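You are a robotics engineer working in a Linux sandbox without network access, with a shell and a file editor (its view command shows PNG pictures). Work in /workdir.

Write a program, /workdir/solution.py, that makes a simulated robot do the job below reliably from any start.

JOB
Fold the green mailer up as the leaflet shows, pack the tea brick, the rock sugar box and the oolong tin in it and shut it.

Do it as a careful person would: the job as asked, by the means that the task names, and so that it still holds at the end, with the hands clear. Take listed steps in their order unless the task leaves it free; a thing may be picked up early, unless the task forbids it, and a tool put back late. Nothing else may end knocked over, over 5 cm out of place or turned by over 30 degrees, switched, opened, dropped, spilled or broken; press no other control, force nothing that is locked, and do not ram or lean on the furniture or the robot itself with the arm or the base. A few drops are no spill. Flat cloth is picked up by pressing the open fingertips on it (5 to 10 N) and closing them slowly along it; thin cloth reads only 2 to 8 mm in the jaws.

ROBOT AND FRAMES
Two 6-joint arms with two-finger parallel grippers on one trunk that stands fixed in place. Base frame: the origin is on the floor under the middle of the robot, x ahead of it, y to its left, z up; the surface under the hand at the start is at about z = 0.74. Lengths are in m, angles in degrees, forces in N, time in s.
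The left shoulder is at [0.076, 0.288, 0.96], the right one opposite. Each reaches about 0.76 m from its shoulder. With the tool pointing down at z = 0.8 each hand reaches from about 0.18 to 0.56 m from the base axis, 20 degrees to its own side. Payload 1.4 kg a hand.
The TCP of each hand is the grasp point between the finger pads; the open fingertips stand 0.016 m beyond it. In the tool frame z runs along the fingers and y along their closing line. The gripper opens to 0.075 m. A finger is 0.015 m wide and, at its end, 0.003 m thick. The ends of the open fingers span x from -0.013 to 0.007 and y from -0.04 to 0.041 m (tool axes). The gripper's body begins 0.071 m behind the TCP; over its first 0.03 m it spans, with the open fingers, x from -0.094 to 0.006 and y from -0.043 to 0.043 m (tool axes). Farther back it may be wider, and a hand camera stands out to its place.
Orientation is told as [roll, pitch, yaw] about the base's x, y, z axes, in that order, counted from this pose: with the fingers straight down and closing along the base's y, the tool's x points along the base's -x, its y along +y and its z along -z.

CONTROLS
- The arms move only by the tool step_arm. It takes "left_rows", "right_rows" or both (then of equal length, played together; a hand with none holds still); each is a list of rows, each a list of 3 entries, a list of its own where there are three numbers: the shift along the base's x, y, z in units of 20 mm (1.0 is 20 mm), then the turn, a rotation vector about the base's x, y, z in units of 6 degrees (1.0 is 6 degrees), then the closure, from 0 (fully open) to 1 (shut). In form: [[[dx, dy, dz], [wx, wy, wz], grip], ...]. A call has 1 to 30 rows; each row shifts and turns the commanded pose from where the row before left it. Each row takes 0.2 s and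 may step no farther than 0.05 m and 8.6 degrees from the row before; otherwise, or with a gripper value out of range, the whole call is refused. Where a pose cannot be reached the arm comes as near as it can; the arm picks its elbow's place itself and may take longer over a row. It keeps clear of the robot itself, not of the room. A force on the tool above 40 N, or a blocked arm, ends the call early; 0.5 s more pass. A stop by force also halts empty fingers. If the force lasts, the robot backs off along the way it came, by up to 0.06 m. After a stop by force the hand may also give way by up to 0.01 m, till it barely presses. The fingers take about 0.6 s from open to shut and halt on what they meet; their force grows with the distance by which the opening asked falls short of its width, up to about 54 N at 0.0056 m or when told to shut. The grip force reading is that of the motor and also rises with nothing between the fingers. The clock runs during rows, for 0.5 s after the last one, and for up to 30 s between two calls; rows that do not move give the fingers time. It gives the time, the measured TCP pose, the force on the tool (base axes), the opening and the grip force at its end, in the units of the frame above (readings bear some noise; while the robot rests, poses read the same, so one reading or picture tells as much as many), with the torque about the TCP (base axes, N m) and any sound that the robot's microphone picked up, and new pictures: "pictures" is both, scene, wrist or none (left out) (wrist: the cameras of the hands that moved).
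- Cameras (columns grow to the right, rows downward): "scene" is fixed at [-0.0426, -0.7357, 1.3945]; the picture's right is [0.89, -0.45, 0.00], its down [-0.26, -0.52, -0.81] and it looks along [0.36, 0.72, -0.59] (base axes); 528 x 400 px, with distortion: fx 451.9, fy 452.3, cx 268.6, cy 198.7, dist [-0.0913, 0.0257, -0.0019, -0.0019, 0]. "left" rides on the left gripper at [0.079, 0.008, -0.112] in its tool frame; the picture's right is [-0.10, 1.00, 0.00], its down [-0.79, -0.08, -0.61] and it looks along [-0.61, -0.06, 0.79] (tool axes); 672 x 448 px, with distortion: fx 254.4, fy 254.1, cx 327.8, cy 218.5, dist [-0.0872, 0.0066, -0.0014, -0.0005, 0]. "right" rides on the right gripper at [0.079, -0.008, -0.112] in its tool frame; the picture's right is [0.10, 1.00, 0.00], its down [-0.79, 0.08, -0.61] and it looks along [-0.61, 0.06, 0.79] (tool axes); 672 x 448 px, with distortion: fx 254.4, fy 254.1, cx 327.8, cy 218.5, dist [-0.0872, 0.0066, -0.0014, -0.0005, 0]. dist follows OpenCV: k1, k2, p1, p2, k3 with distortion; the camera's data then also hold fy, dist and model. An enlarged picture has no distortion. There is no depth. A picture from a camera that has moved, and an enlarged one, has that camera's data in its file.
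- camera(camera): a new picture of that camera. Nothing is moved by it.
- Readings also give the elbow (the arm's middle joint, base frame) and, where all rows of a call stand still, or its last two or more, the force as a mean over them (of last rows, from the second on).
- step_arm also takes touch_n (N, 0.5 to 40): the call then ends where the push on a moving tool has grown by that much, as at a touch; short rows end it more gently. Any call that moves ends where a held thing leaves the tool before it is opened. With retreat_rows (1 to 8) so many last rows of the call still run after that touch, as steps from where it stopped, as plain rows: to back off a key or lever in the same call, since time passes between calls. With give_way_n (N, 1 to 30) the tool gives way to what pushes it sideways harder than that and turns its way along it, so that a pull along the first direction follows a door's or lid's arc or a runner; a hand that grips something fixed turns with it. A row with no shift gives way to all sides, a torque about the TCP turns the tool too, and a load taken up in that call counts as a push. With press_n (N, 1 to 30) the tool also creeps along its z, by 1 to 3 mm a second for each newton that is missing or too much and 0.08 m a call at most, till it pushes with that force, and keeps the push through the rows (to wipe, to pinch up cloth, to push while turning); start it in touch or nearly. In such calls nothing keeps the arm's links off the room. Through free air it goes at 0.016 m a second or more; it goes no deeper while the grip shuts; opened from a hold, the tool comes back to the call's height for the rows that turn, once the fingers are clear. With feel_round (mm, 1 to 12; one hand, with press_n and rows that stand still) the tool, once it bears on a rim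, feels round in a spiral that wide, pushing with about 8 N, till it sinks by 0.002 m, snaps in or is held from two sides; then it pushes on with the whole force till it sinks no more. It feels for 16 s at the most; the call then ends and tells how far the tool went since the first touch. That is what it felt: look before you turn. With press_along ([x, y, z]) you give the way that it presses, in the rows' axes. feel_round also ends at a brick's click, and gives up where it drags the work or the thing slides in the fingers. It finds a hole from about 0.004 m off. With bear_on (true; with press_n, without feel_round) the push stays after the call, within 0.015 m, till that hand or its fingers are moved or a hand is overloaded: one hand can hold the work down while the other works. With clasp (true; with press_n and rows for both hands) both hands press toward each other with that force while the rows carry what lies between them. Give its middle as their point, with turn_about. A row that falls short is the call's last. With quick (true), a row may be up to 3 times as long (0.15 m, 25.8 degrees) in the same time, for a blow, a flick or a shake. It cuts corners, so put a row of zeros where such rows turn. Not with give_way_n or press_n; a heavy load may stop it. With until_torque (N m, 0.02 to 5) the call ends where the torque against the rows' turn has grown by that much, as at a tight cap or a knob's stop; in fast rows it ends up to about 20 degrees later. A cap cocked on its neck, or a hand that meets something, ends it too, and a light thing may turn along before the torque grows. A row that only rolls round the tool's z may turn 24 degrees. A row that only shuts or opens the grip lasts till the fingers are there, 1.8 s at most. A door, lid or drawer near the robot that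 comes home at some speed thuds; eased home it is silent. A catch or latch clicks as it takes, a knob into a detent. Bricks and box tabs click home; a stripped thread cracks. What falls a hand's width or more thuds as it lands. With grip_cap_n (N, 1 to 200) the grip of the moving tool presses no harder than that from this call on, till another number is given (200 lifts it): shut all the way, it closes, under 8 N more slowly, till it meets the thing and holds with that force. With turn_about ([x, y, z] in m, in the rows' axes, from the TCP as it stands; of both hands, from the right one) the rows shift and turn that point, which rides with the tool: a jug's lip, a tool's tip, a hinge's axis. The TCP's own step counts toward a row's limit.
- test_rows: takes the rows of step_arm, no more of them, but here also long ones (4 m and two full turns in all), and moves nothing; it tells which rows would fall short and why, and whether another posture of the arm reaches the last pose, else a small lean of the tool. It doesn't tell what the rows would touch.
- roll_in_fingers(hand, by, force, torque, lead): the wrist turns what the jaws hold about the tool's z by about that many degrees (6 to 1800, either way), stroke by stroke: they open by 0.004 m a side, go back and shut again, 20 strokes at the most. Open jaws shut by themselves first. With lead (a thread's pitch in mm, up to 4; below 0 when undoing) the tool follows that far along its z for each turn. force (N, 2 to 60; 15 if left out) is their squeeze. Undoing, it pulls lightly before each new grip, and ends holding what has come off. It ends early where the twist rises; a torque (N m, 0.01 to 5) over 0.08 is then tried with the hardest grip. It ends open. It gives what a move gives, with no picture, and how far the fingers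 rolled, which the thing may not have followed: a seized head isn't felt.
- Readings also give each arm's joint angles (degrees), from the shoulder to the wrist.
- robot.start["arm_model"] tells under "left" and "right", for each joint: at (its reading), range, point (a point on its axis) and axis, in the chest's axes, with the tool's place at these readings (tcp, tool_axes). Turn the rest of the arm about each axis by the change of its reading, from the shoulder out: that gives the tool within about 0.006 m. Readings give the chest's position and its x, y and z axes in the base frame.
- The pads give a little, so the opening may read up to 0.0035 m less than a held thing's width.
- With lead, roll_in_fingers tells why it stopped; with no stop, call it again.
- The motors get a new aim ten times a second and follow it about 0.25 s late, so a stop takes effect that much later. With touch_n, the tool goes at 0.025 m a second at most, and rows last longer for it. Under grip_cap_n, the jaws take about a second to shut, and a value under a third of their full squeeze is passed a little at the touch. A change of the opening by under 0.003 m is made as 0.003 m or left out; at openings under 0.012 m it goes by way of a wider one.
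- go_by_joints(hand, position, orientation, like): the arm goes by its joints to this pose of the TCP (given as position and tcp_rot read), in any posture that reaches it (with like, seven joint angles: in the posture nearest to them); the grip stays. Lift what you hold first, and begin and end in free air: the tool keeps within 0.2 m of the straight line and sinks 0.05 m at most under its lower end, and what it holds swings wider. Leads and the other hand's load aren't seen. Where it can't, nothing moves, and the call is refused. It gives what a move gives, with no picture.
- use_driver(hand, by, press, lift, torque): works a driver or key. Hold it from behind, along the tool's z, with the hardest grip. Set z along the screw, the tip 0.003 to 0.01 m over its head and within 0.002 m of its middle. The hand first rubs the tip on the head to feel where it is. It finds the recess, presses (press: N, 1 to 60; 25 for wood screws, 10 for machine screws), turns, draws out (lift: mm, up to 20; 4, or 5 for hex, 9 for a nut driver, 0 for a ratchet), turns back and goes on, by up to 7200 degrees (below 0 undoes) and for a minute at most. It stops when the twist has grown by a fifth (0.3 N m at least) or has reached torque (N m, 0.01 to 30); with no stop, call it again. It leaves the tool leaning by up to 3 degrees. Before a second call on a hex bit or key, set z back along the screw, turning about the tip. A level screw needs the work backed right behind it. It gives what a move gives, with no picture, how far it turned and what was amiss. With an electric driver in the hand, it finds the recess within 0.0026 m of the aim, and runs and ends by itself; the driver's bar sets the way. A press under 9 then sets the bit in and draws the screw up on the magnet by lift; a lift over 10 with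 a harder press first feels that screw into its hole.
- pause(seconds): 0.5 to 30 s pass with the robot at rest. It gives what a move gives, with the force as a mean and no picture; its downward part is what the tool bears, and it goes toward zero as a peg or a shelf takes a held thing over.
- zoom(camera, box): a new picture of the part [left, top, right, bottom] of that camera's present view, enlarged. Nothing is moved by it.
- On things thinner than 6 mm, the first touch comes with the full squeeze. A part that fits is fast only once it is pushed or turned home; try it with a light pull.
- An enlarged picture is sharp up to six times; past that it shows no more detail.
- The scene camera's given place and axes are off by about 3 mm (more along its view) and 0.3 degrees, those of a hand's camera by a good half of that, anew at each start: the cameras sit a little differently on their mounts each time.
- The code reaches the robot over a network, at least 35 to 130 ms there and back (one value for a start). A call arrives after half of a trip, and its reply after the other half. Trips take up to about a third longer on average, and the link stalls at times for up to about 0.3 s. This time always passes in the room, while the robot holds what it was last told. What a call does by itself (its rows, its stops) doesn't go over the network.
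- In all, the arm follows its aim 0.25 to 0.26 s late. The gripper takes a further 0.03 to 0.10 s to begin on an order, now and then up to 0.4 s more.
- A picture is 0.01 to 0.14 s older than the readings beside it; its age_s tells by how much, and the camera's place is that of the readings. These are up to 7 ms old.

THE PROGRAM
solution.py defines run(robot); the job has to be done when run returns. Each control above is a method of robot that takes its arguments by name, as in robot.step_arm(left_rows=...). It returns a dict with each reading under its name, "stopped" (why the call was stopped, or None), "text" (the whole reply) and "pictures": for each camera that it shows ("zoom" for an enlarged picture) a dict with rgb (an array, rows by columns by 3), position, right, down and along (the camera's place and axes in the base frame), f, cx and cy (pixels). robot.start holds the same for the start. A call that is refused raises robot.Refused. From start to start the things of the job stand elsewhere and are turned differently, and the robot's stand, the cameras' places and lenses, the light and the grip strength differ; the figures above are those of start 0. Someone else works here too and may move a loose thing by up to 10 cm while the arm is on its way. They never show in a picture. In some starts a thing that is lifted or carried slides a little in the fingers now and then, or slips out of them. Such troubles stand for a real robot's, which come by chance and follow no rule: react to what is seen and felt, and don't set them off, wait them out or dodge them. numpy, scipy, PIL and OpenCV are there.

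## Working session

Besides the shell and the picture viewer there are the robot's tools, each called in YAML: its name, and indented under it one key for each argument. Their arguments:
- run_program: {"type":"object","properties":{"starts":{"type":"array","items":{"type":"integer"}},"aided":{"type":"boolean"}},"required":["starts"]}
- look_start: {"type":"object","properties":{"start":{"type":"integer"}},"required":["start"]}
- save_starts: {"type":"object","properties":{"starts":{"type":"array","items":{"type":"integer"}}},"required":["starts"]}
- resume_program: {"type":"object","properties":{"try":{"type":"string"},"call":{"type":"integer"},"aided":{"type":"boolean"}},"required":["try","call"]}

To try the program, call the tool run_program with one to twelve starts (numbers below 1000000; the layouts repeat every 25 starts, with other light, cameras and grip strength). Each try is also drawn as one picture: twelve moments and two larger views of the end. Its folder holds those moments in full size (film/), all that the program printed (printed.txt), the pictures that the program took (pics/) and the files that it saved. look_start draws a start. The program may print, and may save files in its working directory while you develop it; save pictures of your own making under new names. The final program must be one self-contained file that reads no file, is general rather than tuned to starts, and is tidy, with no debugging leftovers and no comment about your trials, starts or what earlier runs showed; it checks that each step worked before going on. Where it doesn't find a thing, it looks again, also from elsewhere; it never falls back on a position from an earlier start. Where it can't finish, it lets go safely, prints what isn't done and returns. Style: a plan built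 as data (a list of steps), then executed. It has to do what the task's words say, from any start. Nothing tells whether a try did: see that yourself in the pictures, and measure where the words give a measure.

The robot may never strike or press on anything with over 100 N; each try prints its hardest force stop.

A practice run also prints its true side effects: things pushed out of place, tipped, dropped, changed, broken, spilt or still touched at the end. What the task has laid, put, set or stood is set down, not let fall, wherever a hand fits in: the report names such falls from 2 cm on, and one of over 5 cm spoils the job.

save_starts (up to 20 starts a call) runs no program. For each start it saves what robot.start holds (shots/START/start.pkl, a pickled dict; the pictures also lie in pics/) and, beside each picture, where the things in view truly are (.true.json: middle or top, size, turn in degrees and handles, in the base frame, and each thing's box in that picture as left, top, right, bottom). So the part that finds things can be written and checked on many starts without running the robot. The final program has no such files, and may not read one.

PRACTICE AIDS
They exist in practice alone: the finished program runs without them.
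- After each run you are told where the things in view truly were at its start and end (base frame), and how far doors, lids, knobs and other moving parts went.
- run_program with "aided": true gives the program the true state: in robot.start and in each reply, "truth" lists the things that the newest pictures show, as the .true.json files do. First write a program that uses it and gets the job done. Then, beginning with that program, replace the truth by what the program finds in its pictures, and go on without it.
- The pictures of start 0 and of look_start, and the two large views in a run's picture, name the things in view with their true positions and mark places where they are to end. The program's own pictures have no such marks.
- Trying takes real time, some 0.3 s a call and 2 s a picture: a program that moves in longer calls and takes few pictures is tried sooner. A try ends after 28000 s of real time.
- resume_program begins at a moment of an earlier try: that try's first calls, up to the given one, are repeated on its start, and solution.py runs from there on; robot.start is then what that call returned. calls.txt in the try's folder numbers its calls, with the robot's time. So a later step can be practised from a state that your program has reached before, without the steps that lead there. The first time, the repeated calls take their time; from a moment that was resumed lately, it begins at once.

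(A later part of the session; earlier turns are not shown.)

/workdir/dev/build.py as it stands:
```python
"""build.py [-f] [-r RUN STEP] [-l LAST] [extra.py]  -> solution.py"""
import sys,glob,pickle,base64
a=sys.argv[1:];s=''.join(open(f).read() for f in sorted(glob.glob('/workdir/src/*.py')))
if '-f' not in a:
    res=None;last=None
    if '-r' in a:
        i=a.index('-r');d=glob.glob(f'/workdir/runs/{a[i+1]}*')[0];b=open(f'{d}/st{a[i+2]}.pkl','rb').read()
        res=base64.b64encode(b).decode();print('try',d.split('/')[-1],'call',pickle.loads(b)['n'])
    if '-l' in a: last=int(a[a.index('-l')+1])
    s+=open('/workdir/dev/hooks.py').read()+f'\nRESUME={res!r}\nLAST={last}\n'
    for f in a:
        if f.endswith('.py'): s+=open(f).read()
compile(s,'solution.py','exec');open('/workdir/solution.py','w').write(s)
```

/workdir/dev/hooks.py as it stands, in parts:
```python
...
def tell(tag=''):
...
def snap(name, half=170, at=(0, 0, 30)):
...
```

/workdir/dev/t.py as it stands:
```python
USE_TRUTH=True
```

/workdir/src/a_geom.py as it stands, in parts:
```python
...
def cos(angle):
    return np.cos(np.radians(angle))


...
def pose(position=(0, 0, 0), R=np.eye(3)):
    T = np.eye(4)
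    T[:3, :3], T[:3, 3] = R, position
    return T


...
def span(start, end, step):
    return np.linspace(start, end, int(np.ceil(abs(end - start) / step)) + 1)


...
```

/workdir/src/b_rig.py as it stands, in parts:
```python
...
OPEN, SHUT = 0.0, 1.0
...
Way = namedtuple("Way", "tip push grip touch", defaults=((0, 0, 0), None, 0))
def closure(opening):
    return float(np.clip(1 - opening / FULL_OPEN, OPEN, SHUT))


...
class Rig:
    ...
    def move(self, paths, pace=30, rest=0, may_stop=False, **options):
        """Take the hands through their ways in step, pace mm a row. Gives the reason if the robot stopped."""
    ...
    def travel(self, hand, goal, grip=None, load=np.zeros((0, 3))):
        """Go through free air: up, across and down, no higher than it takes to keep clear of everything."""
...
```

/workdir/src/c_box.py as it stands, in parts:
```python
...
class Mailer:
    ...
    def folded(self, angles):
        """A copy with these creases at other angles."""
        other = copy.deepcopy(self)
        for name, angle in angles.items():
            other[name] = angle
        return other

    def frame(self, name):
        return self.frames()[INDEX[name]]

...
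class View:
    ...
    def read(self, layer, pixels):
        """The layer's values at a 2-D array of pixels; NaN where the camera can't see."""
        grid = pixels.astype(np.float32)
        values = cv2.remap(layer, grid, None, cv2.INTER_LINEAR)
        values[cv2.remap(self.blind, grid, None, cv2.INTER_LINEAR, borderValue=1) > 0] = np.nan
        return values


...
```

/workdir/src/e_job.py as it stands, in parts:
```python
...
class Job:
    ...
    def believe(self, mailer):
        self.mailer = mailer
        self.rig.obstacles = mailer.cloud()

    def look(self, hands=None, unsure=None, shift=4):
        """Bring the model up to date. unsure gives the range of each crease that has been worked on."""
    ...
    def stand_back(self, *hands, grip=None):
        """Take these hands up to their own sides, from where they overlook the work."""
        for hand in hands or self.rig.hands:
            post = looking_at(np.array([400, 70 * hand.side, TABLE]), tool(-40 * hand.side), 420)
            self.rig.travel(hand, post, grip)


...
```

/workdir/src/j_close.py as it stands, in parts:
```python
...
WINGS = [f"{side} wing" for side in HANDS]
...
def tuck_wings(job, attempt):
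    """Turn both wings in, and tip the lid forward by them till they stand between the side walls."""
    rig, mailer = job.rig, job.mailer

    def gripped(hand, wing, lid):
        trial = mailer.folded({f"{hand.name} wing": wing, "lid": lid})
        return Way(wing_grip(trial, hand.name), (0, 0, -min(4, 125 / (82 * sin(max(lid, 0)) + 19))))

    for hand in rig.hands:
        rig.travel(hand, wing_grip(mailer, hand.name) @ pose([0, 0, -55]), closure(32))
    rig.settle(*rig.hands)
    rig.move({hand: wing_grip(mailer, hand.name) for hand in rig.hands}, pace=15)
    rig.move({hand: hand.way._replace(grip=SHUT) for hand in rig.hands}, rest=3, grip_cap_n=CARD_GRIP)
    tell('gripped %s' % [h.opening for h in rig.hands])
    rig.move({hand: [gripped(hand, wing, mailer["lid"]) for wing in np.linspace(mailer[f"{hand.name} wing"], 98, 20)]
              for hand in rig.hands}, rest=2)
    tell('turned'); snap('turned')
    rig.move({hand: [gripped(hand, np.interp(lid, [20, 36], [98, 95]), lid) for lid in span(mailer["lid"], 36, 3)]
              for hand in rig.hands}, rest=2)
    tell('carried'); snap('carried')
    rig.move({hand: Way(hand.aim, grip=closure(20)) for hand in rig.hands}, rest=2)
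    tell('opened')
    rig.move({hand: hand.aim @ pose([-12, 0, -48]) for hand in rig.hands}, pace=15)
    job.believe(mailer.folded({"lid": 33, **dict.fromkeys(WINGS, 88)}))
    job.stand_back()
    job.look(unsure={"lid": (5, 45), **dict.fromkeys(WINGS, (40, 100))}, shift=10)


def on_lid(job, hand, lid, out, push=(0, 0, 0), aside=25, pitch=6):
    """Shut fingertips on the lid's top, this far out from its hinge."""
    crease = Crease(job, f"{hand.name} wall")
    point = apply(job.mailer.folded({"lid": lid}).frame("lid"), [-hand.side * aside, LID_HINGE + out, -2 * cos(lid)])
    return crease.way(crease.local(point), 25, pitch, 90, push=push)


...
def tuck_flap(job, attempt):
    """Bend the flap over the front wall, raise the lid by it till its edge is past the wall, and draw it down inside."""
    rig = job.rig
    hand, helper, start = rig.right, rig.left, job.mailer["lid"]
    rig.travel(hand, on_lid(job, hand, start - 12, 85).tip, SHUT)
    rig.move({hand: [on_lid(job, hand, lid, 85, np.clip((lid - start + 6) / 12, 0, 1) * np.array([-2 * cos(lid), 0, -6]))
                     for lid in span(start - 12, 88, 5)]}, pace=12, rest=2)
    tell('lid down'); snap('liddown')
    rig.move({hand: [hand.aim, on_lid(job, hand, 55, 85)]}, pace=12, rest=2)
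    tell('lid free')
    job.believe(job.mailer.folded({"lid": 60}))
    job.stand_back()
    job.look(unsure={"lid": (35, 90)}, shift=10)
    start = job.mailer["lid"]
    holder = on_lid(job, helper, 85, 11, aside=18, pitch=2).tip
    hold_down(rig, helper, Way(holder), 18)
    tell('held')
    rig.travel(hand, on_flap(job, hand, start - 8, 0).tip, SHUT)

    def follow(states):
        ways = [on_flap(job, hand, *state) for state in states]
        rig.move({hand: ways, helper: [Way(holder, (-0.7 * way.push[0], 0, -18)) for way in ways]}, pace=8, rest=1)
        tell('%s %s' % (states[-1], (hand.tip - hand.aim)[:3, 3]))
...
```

resume_program:
  try: "047_start1"
  call: 421
  aided: true

```text
start 1: the program ran to its end; ended at 1134 s after 58 calls; force stops 0; side effects: gift flap is still touched; gift right dust is still touched; picture: runs/048_start1/film.png
truly, at the start (base frame, m): green mailer middle [0.44, -0.079, 0.741], turned 1.0 degrees; tea brick middle [0.369, -0.382, 0.749], turned -7.0 degrees; green mailer inside top [0.44, -0.075, 0.743], turned 1.0 degrees; rock sugar box middle [0.478, -0.285, 0.75], turned -161.0 degrees; oolong tin middle [0.355, 0.316, 0.75], turned 75.0 degrees; green mailer left front ear middle [0.32, -0.167, 0.741], turned to -0.0 degrees (shut 90.0, open 0.0); green mailer left back ear middle [0.318, 0.006, 0.741], turned to 0.0 degrees (shut 90.0, open 0.0); green mailer left lid wing middle [0.33, 0.096, 0.741], turned to 0.0 degrees (shut 90.0, open 0.0); green mailer front wall middle [0.441, -0.167, 0.741], turned to 0.0 degrees (shut 90.0, open 0.0); green mailer left outer wall middle [0.313, -0.08, 0.741], turned to -0.0 degrees (shut 90.0, open 0.0); green mailer left wall top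 middle [0.28, -0.081, 0.741], turned to 0.0 degrees (shut 90.0, open 0.0); green mailer left inner wall middle [0.249, -0.081, 0.741], turned to 0.0 degrees (shut 90.0, open 0.0); green mailer back wall middle [0.439, 0.009, 0.741], turned to -0.0 degrees (shut 90.0, open 0.0); green mailer lid middle [0.438, 0.096, 0.741], turned to -0.0 degrees (shut 90.0, open 0.0); green mailer tuck flap middle [0.437, 0.178, 0.741], turned to -0.0 degrees (shut 90.0, open 0.0); green mailer right front ear middle [0.562, -0.164, 0.741], turned to -0.0 degrees (shut 90.0, open 0.0)
truly, at the end (base frame, m): green mailer middle [0.378, 0.031, 0.742], turned -68.0 degrees; tea brick middle [0.369, -0.382, 0.749], turned -7.0 degrees; green mailer inside top [0.382, 0.033, 0.743], turned -68.0 degrees; rock sugar box middle [0.478, -0.285, 0.75], turned -161.0 degrees; oolong tin middle [0.355, 0.316, 0.75], turned 75.0 degrees; green mailer right lid wing middle [0.427, -0.055, 0.841], turned to 60.1 degrees (shut 90.0, open 0.0); green mailer lid middle [0.406, 0.042, 0.85], turned to 29.4 degrees (shut 90.0, open 0.0); green mailer right wall top middle [0.413, -0.057, 0.799], turned to 95.7 degrees (shut 90.0, open 0.0); green mailer tuck flap middle [0.36, 0.024, 0.913], turned to 26.7 degrees (shut 90.0, open 0.0); green mailer right outer wall middle [0.414, -0.06, 0.771], turned to 89.4 degrees (shut 90.0, open 0.0); green mailer right inner wall middle [0.412, -0.054, 0.77], turned to 83.9 degrees (shut 90.0, open 0.0); green mailer left lid wing middle [0.355, 0.128, 0.842], turned to 56.6 degrees (shut 90.0, open 0.0); green mailer back wall middle [0.433, 0.053, 0.771], turned to 90.3 degrees (shut 90.0, open 0.0); green mailer left wall top middle [0.343, 0.12, 0.799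], turned to 95.3 degrees (shut 90.0, open 0.0); green mailer left outer wall middle [0.342, 0.123, 0.771], turned to 89.5 degrees (shut 90.0, open 0.0); green mailer front wall middle [0.323, 0.009, 0.77], turned to 90.0 degrees (shut 90.0, open 0.0)
truly, parts that move: green mailer left front ear turns from 90 (shut) to 0 (open) degrees: -0 at the start, -0 to -0 on the way, -0 at the end; green mailer left back ear turns from 90 (shut) to 0 (open) degrees: 0 at the start, 0 to 89.5 on the way, 89.5 at the end; green mailer left lid wing turns from 90 (shut) to 0 (open) degrees: 0 at the start, 0 to 104.4 on the way, 56.6 at the end; green mailer front wall turns from 90 (shut) to 0 (open) degrees: 0 at the start, 0 to 90 on the way, 90 at the end; green mailer left outer wall turns from 90 (shut) to 0 (open) degrees: -0 at the start, -0 to 89.5 on the way, 89.5 at the end; green mailer left wall top turns from 90 (shut) to 0 (open) degrees: 0 at the start, 0 to 95.3 on the way, 95.3 at the end; green mailer left inner wall turns from 90 (shut) to 0 (open) degrees: 0 at the start, 0 to 92.5 on the way, 84.4 at the end; green mailer back wall turns from 90 (shut) to 0 (open) degrees: -0 at the start, -0 to 90.9 on the way, 90.3 at the end
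3 LFE=90 LBE=90 LW=90 LT=87 LI=92 RFE=90 RBE=90 RW=90 RT=93 RI=86 RG=1 | T@436.0,6.0,-90.0 t0 fr=90 ba=90 li=-3 LFE=90 LBE=90 LW=90 LT=87 LI=92 RFE=90 RBE=90 RW=90 RT=93 RI=86 RG=1 ~ba,LFE,LBE,RFE,RBE
#445 gripped [2.4, 2.4] T@432.0,7.0,-92.0 t1 fr=90 ba=90 li=-4 LFE=90 LBE=90 LW=90 LT=87 LI=92 LG=2 RFE=90 RBE=90 RW=90 RT=93 RI=86 ~fr,LFE,LBE,RFE,RBE
#446 turned T@433.0,7.0,-91.0 t0 fr=90 ba=90 li=-4 LFE=90 LBE=90 LW=90 LT=87 LI=92 LG=98 RFE=90 RBE=90 RW=90 RT=93 RI=86 RG=96 ~fr,LFE,LBE,RFE,RBE
#449 carried T@435.0,6.0,-90.0 t0 fr=90 ba=90 li=35 LFE=90 LBE=90 LW=90 LT=87 LI=92 LG=94 RFE=90 RBE=90 RW=90 RT=93 RI=86 RG=94 ~fr,ba,LFE,RFE,RBE
#451 opened T@433.0,6.0,-89.0 t0 fr=90 ba=90 li=19 LFE=90 LBE=90 LW=90 LT=87 LI=92 LG=78 RFE=90 RBE=90 RW=90 RT=93 RI=86 RG=77 ~ba,LFE,LBE,RFE,RBE
tuck the lid's wings in: a pose is out of reach
#460 gripped [0.0, 0.9] T@421.0,35.0,-91.0 t0 fr=90 ba=91 li=12 LFE=90 LBE=90 LW=90 LT=87 LI=92 LG=54 RFE=90 RBE=90 RW=90 RT=93 RI=86 RG=48 ~fr,LFE,LBE,RFE,RBE
#461 turned T@426.0,6.0,-90.0 t4 fr=90 ba=91 li=14 LFE=90 LBE=90 LW=90 LT=87 LI=92 LG=71 RFE=90 RBE=90 RW=90 RT=93 RI=86 RG=74 ~fr,LFE,LBE,RFE,RBE
#463 carried T@433.0,5.0,-91.0 t0 fr=90 ba=91 li=25 fl=1 LFE=90 LBE=90 LW=90 LT=93 LI=86 LG=92 RFE=90 RBE=90 RW=90 RT=93 RI=86 RG=91 ~fr,ba,LFE,RFE,RBE
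#465 opened T@432.0,5.0,-90.0 t0 fr=90 ba=91 li=23 fl=1 LFE=90 LBE=90 LW=90 LT=93 LI=86 LG=104 RFE=90 RBE=90 RW=90 RT=93 RI=86 RG=102 ~fr,ba,LFE,RFE,RBE
tuck the lid's wings in: a pose is out of reach
#474 gripped [0.0, 0.0] T@361.0,80.0,-77.0 t0 fr=90 ba=91 li=14 fl=1 LFE=90 LBE=90 LW=90 LT=93 LI=86 LG=57 RFE=90 RBE=90 RW=90 RT=93 RI=86 RG=56 ~fr,LFE,LW,RFE,RBE
#475 turned T@375.0,22.0,-70.0 t0 fr=90 ba=90 li=16 fl=1 LFE=90 LBE=90 LW=90 LT=93 LI=86 LG=57 RFE=90 RBE=90 RW=90 RT=93 RI=86 RG=56 ~fr,LFE,LW,RFE,RBE
#477 carried T@377.0,29.0,-69.0 t0 fr=90 ba=90 li=29 fl=27 LFE=90 LBE=90 LW=90 LT=95 LI=84 LG=56 RFE=90 RBE=90 RW=90 RT=96 RI=84 RG=58 ~fr,LFE,LBE,RFE,RBE
#479 opened T@378.0,31.0,-68.0 t0 fr=90 ba=90 li=29 fl=27 LFE=90 LBE=90 LW=90 LT=95 LI=84 LG=57 RFE=90 RBE=90 RW=89 RT=96 RI=84 RG=60 ~fr,LFE,LBE,RFE,RBE
tuck the lid's wings in: a pose is out of reach
#479 [18] tuck the lid's wings in (2s) @426.5,-1.8,-90.4 fr=90 ba=90 li=-3 LFE=90 LBE=90 LW=90 LT=87 LI=92 RFE=90 RBE=90 RW=90 RT=93 RI=86 RG=1 | T@378.0,31.0,-68.0 t0 fr=90 ba=90 li=29 fl=27 LFE=90 LBE=90 LW=90 LT=95 LI=84 LG=57 RFE=90 RBE=90 RW=89 RT=96 RI=84 RG=60 ~fr,LFE,LBE,RFE,RBE
FAILED at 18 tuck the lid's wings in
```

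```bash
cd /workdir && python3 - <<'E'
p='/workdir/src/j_close.py';s=open(p).read()
a=s.index("    rig.move({hand: Way(hand.aim, grip=closure(20))");b=s.index("def on_lid")
s=s[:a]+'''    job.believe(mailer.folded({"lid": 36, **dict.fromkeys(WINGS, 92)}))
    hand, helper, up = rig.right, rig.left, job.mailer.frame("lid")[:3, 1]

    def leave_wing(hand):
        rig.move({hand: Way(hand.aim, grip=closure(20))}, rest=1)
        rig.move({hand: [pose(40 * up) @ hand.aim, pose(40 * up + [0, 45 * hand.side, 10]) @ hand.aim]}, pace=15)

    def pressed(lid):
        return on_lid(job, hand, lid, 85, np.clip((lid - 31) / 6, 0, 1) * np.array([-2 * cos(lid), 0, -6]))

    rig.move({helper: Way(helper.aim, (0, 0, -4))})
    leave_wing(hand)
    tell('one left')
    rig.travel(hand, pressed(22).tip, SHUT)
    rig.move({hand: [pressed(31), pressed(38)]}, pace=8, rest=1)
    tell('taken over'); snap('over')
    leave_wing(helper)
    job.stand_back(helper)
    tell('both left')
    rig.move({hand: [pressed(lid) for lid in span(38, 88, 5)]}, pace=12, rest=2)
    tell('lid down'); snap('liddown')
    rig.move({hand: [hand.aim] + [on_lid(job, hand, lid, 85) for lid in span(80, 30, 10)]}, pace=12, rest=2)
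    tell('lid free')
    job.believe(job.mailer.folded({"lid": 50}))
    job.stand_back()
    job.look(unsure={"lid": (25, 90), **dict.fromkeys(WINGS, (50, 92))}, shift=10)


'''+s[b:]
a=s.index("    rig.travel(hand, on_lid(job, hand, start - 12, 85)");b=s.index("    holder = on_lid")
s=s[:a]+s[b:]
open(p,'w').write(s)
E
python3 dev/build.py -r 048 18 dev/t.py && python3 dev/mock.py 1 | grep -v '^#' | tail
```

```text
try 048_start1 call 438
rows 588 pics 1
```

resume_program:
  try: "048_start1"
  call: 438
  aided: true

```text
start 1: the program ran to its end; ended at 1119 s after 36 calls; force stops 0; side effects: gift lid is still touched; picture: runs/049_start1/film.png
truly, at the start (base frame, m): green mailer middle [0.44, -0.079, 0.741], turned 1.0 degrees; tea brick middle [0.369, -0.382, 0.749], turned -7.0 degrees; green mailer inside top [0.44, -0.075, 0.743], turned 1.0 degrees; rock sugar box middle [0.478, -0.285, 0.75], turned -161.0 degrees; oolong tin middle [0.355, 0.316, 0.75], turned 75.0 degrees; green mailer left front ear middle [0.32, -0.167, 0.741], turned to -0.0 degrees (shut 90.0, open 0.0); green mailer left back ear middle [0.318, 0.006, 0.741], turned to 0.0 degrees (shut 90.0, open 0.0); green mailer left lid wing middle [0.33, 0.096, 0.741], turned to 0.0 degrees (shut 90.0, open 0.0); green mailer front wall middle [0.441, -0.167, 0.741], turned to 0.0 degrees (shut 90.0, open 0.0); green mailer left outer wall middle [0.313, -0.08, 0.741], turned to -0.0 degrees (shut 90.0, open 0.0); green mailer left wall top middle [0.28, -0.081, 0.741], turned to 0.0 degrees (shut 90.0, open 0.0); green mailer left inner wall middle [0.249, -0.081, 0.741], turned to 0.0 degrees (shut 90.0, open 0.0); green mailer back wall middle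 [0.439, 0.009, 0.741], turned to -0.0 degrees (shut 90.0, open 0.0); green mailer lid middle [0.438, 0.096, 0.741], turned to -0.0 degrees (shut 90.0, open 0.0); green mailer tuck flap middle [0.437, 0.178, 0.741], turned to -0.0 degrees (shut 90.0, open 0.0); green mailer right front ear middle [0.562, -0.164, 0.741], turned to -0.0 degrees (shut 90.0, open 0.0)
truly, at the end (base frame, m): green mailer middle [0.343, 0.098, 0.741], turned -103.0 degrees; tea brick middle [0.369, -0.382, 0.749], turned -7.0 degrees; green mailer inside top [0.347, 0.097, 0.743], turned -103.0 degrees; rock sugar box middle [0.478, -0.285, 0.75], turned -161.0 degrees; oolong tin middle [0.355, 0.316, 0.75], turned 75.0 degrees; green mailer back wall middle [0.4, 0.084, 0.771], turned to 90.8 degrees (shut 90.0, open 0.0); green mailer lid middle [0.381, 0.089, 0.854], turned to 18.9 degrees (shut 90.0, open 0.0); green mailer left inner wall middle [0.364, 0.187, 0.771], turned to 92.5 degrees (shut 90.0, open 0.0); green mailer left outer wall middle [0.366, 0.194, 0.771], turned to 89.5 degrees (shut 90.0, open 0.0); green mailer left wall top middle [0.365, 0.191, 0.8], turned to 86.8 degrees (shut 90.0, open 0.0); green mailer left lid wing middle [0.39, 0.191, 0.849], turned to 47.2 degrees (shut 90.0, open 0.0); green mailer left front ear middle [0.333, 0.198, 0.769], turned to 89.5 degrees (shut 90.0, open 0.0); green mailer right lid wing middle [0.341, -0.004, 0.849], turned to 53.5 degrees (shut 90.0, open 0.0); green mailer front wall middle [0.286, 0.112, 0.77], turned to 90.0 degrees (shut 90.0, open 0.0); green mailer right inner wall middle [0.322, 0.009, 0.771], turned to 86.5 degrees (shut 90.0, open 0.0); green mailer tuck flap middle [0.353, 0.095, 0.931], turned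 to 0.7 degrees (shut 90.0, open 0.0)
truly, parts that move: green mailer left front ear turns from 90 (shut) to 0 (open) degrees: -0 at the start, -0 to 89.5 on the way, 89.5 at the end; green mailer left back ear turns from 90 (shut) to 0 (open) degrees: 0 at the start, 0 to 89.5 on the way, 89.5 at the end; green mailer left lid wing turns from 90 (shut) to 0 (open) degrees: 0 at the start, 0 to 97.9 on the way, 47.2 at the end; green mailer front wall turns from 90 (shut) to 0 (open) degrees: 0 at the start, 0 to 90 on the way, 90 at the end; green mailer left outer wall turns from 90 (shut) to 0 (open) degrees: -0 at the start, -0 to 89.5 on the way, 89.5 at the end; green mailer left wall top turns from 90 (shut) to 0 (open) degrees: 0 at the start, 0 to 86.8 on the way, 86.8 at the end; green mailer left inner wall turns from 90 (shut) to 0 (open) degrees: 0 at the start, 0 to 92.5 on the way, 92.5 at the end; green mailer back wall turns from 90 (shut) to 0 (open) degrees: -0 at the start, -0 to 91.3 on the way, 90.8 at the end
E=90 LW=90 LT=87 LI=92 LG=2 RFE=90 RBE=90 RW=90 RT=93 RI=86 ~fr,LFE,LBE,RFE,RBE
#446 turned T@433.0,6.0,-91.0 t0 fr=90 ba=90 li=-4 LFE=90 LBE=90 LW=90 LT=87 LI=92 LG=98 RFE=90 RBE=90 RW=90 RT=93 RI=86 RG=96 ~fr,LFE,LBE,RFE,RBE
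#449 carried T@436.0,5.0,-89.0 t0 fr=90 ba=90 li=35 LFE=90 LBE=90 LW=90 LT=87 LI=92 LG=94 RFE=90 RBE=90 RW=90 RT=93 RI=86 RG=94 ~fr,ba,LFE,RFE,RBE
#453 one left T@436.0,5.0,-89.0 t0 fr=90 ba=90 li=35 LFE=90 LBE=90 LW=90 LT=87 LI=92 LG=94 RFE=90 RBE=90 RW=90 RT=93 RI=86 RG=86 ~ba,LFE,LBE,RFE,RBE
#456 taken over T@434.0,4.0,-90.0 t0 fr=90 ba=91 li=35 LFE=90 LBE=90 LW=90 LT=87 LI=92 LG=94 RFE=90 RBE=90 RW=90 RT=93 RI=86 RG=86 ~LFE,LBE,RFE,RBE,RW
#461 both left T@406.0,69.0,-106.0 t0 fr=90 ba=91 li=16 LFE=90 LBE=90 LW=90 LT=87 LI=92 LG=48 RFE=90 RBE=90 RW=90 RT=93 RI=86 RG=54 ~LFE,LW,LI,RFE,RBE
#462 lid down T@384.0,76.0,-114.0 t0 fr=90 ba=91 li=21 LFE=90 LBE=90 LW=90 LT=87 LI=92 LG=48 RFE=90 RBE=90 RW=90 RT=93 RI=86 RG=54 ~LFE,LW,LI,RFE,RBE
#464 lid free T@384.0,81.0,-112.0 t0 fr=90 ba=91 li=19 LFE=90 LBE=90 LW=90 LT=87 LI=92 LG=48 RFE=90 RBE=90 RW=90 RT=93 RI=86 RG=54 ~LBE,LW,LI,RFE,RBE
#470 look s592 m0.20 d [-7.8 -8. ] -1.0 li:19/19 LFE:84/90 LBE:85/90 LG:66/48 RFE:85/90 RBE:85/90 RG:48/54
#470 [18] tuck the lid's wings in (3s) @376.2,73.0,-113.0 fr=90 ba=91 li=19 LFE=90 LBE=90 LW=90 LT=87 LI=92 LG=48 RFE=90 RBE=90 RW=90 RT=93 RI=86 RG=54 | T@384.0,81.0,-112.0 t0 fr=90 ba=91 li=19 LFE=90 LBE=90 LW=90 LT=87 LI=92 LG=48 RFE=90 RBE=90 RW=90 RT=93 RI=86 RG=54 ~LBE,RFE,RBE,RW,RI
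#472 held T@346.0,98.0,-103.0 t0 fr=90 ba=91 li=20 LFE=90 LBE=90 LW=90 LT=87 LI=92 LG=47 RFE=90 RBE=90 RW=90 RT=93 RI=86 RG=54 ~fl,LBE,RFE,RBE,RG
  #473 right hand out of reach, approached as far as the arm can: row 16 (row 16: the arm would meet the other arm; s
tuck the flap in: the arm stopped: row 16 (row 16: the arm would meet the other arm; short by 0.006 m and 1.0 degrees)
  #474 left hand out of reach, approached as far as the arm can: row 1 (row 1: the arm would meet the other arm; shor
tuck the flap in: the arm stopped: row 1 (row 1: the arm would meet the other arm; short by 0.02 m and 2.0 degrees)
tuck the flap in: the left hand has no free way
#474 [19] tuck the flap in (0s) @376.2,73.0,-113.0 fr=90 ba=91 li=19 LFE=90 LBE=90 LW=90 LT=87 LI=92 LG=48 RFE=90 RBE=90 RW=90 RT=93 RI=86 RG=54 | T@343.0,98.0,-103.0 t0 fr=90 ba=91 li=19 LFE=90 LBE=90 LW=90 LT=87 LI=92 LG=47 RFE=90 RBE=90 RW=90 RT=93 RI=86 RG=54 ~LBE,RFE,RBE,RW,RT
FAILED at 19 tuck the flap in
```

```bash
cd /workdir && wc -l src/*.py dev/*.py
```

```text
   148 src/a_geom.py
   240 src/b_rig.py
   265 src/c_box.py
    87 src/d_look.py
    75 src/e_job.py
    54 src/f_lay.py
   173 src/g_walls.py
   210 src/h_sides.py
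   111 src/j_close.py
    48 src/z_plan.py
    47 dev/base.py
    13 dev/build.py
    15 dev/cal0.py
    35 dev/cal1.py
    33 dev/cal2.py
    28 dev/clr.py
    14 dev/e1.py
    24 dev/e10.py
     7 dev/e11.py
    23 dev/e2.py
    11 dev/e3.py
    25 dev/e4.py
    30 dev/e5.py
    33 dev/e6.py
    29 dev/e7.py
    27 dev/e8.py
    42 dev/e9.py
   150 dev/hooks.py
   100 dev/kin.py
    23 dev/kin0.py
    14 dev/lay.py
    51 dev/mock.py
    11 dev/mont.py
    74 dev/rb.py
    17 dev/rect.py
    19 dev/rect2.py
    10 dev/st.py
    20 dev/stiff.py
    16 dev/summ.py
     1 dev/t.py
    14 dev/x1.py
    21 dev/x2.py
    34 dev/x3.py
    15 dev/x4.py
  2437 total
```

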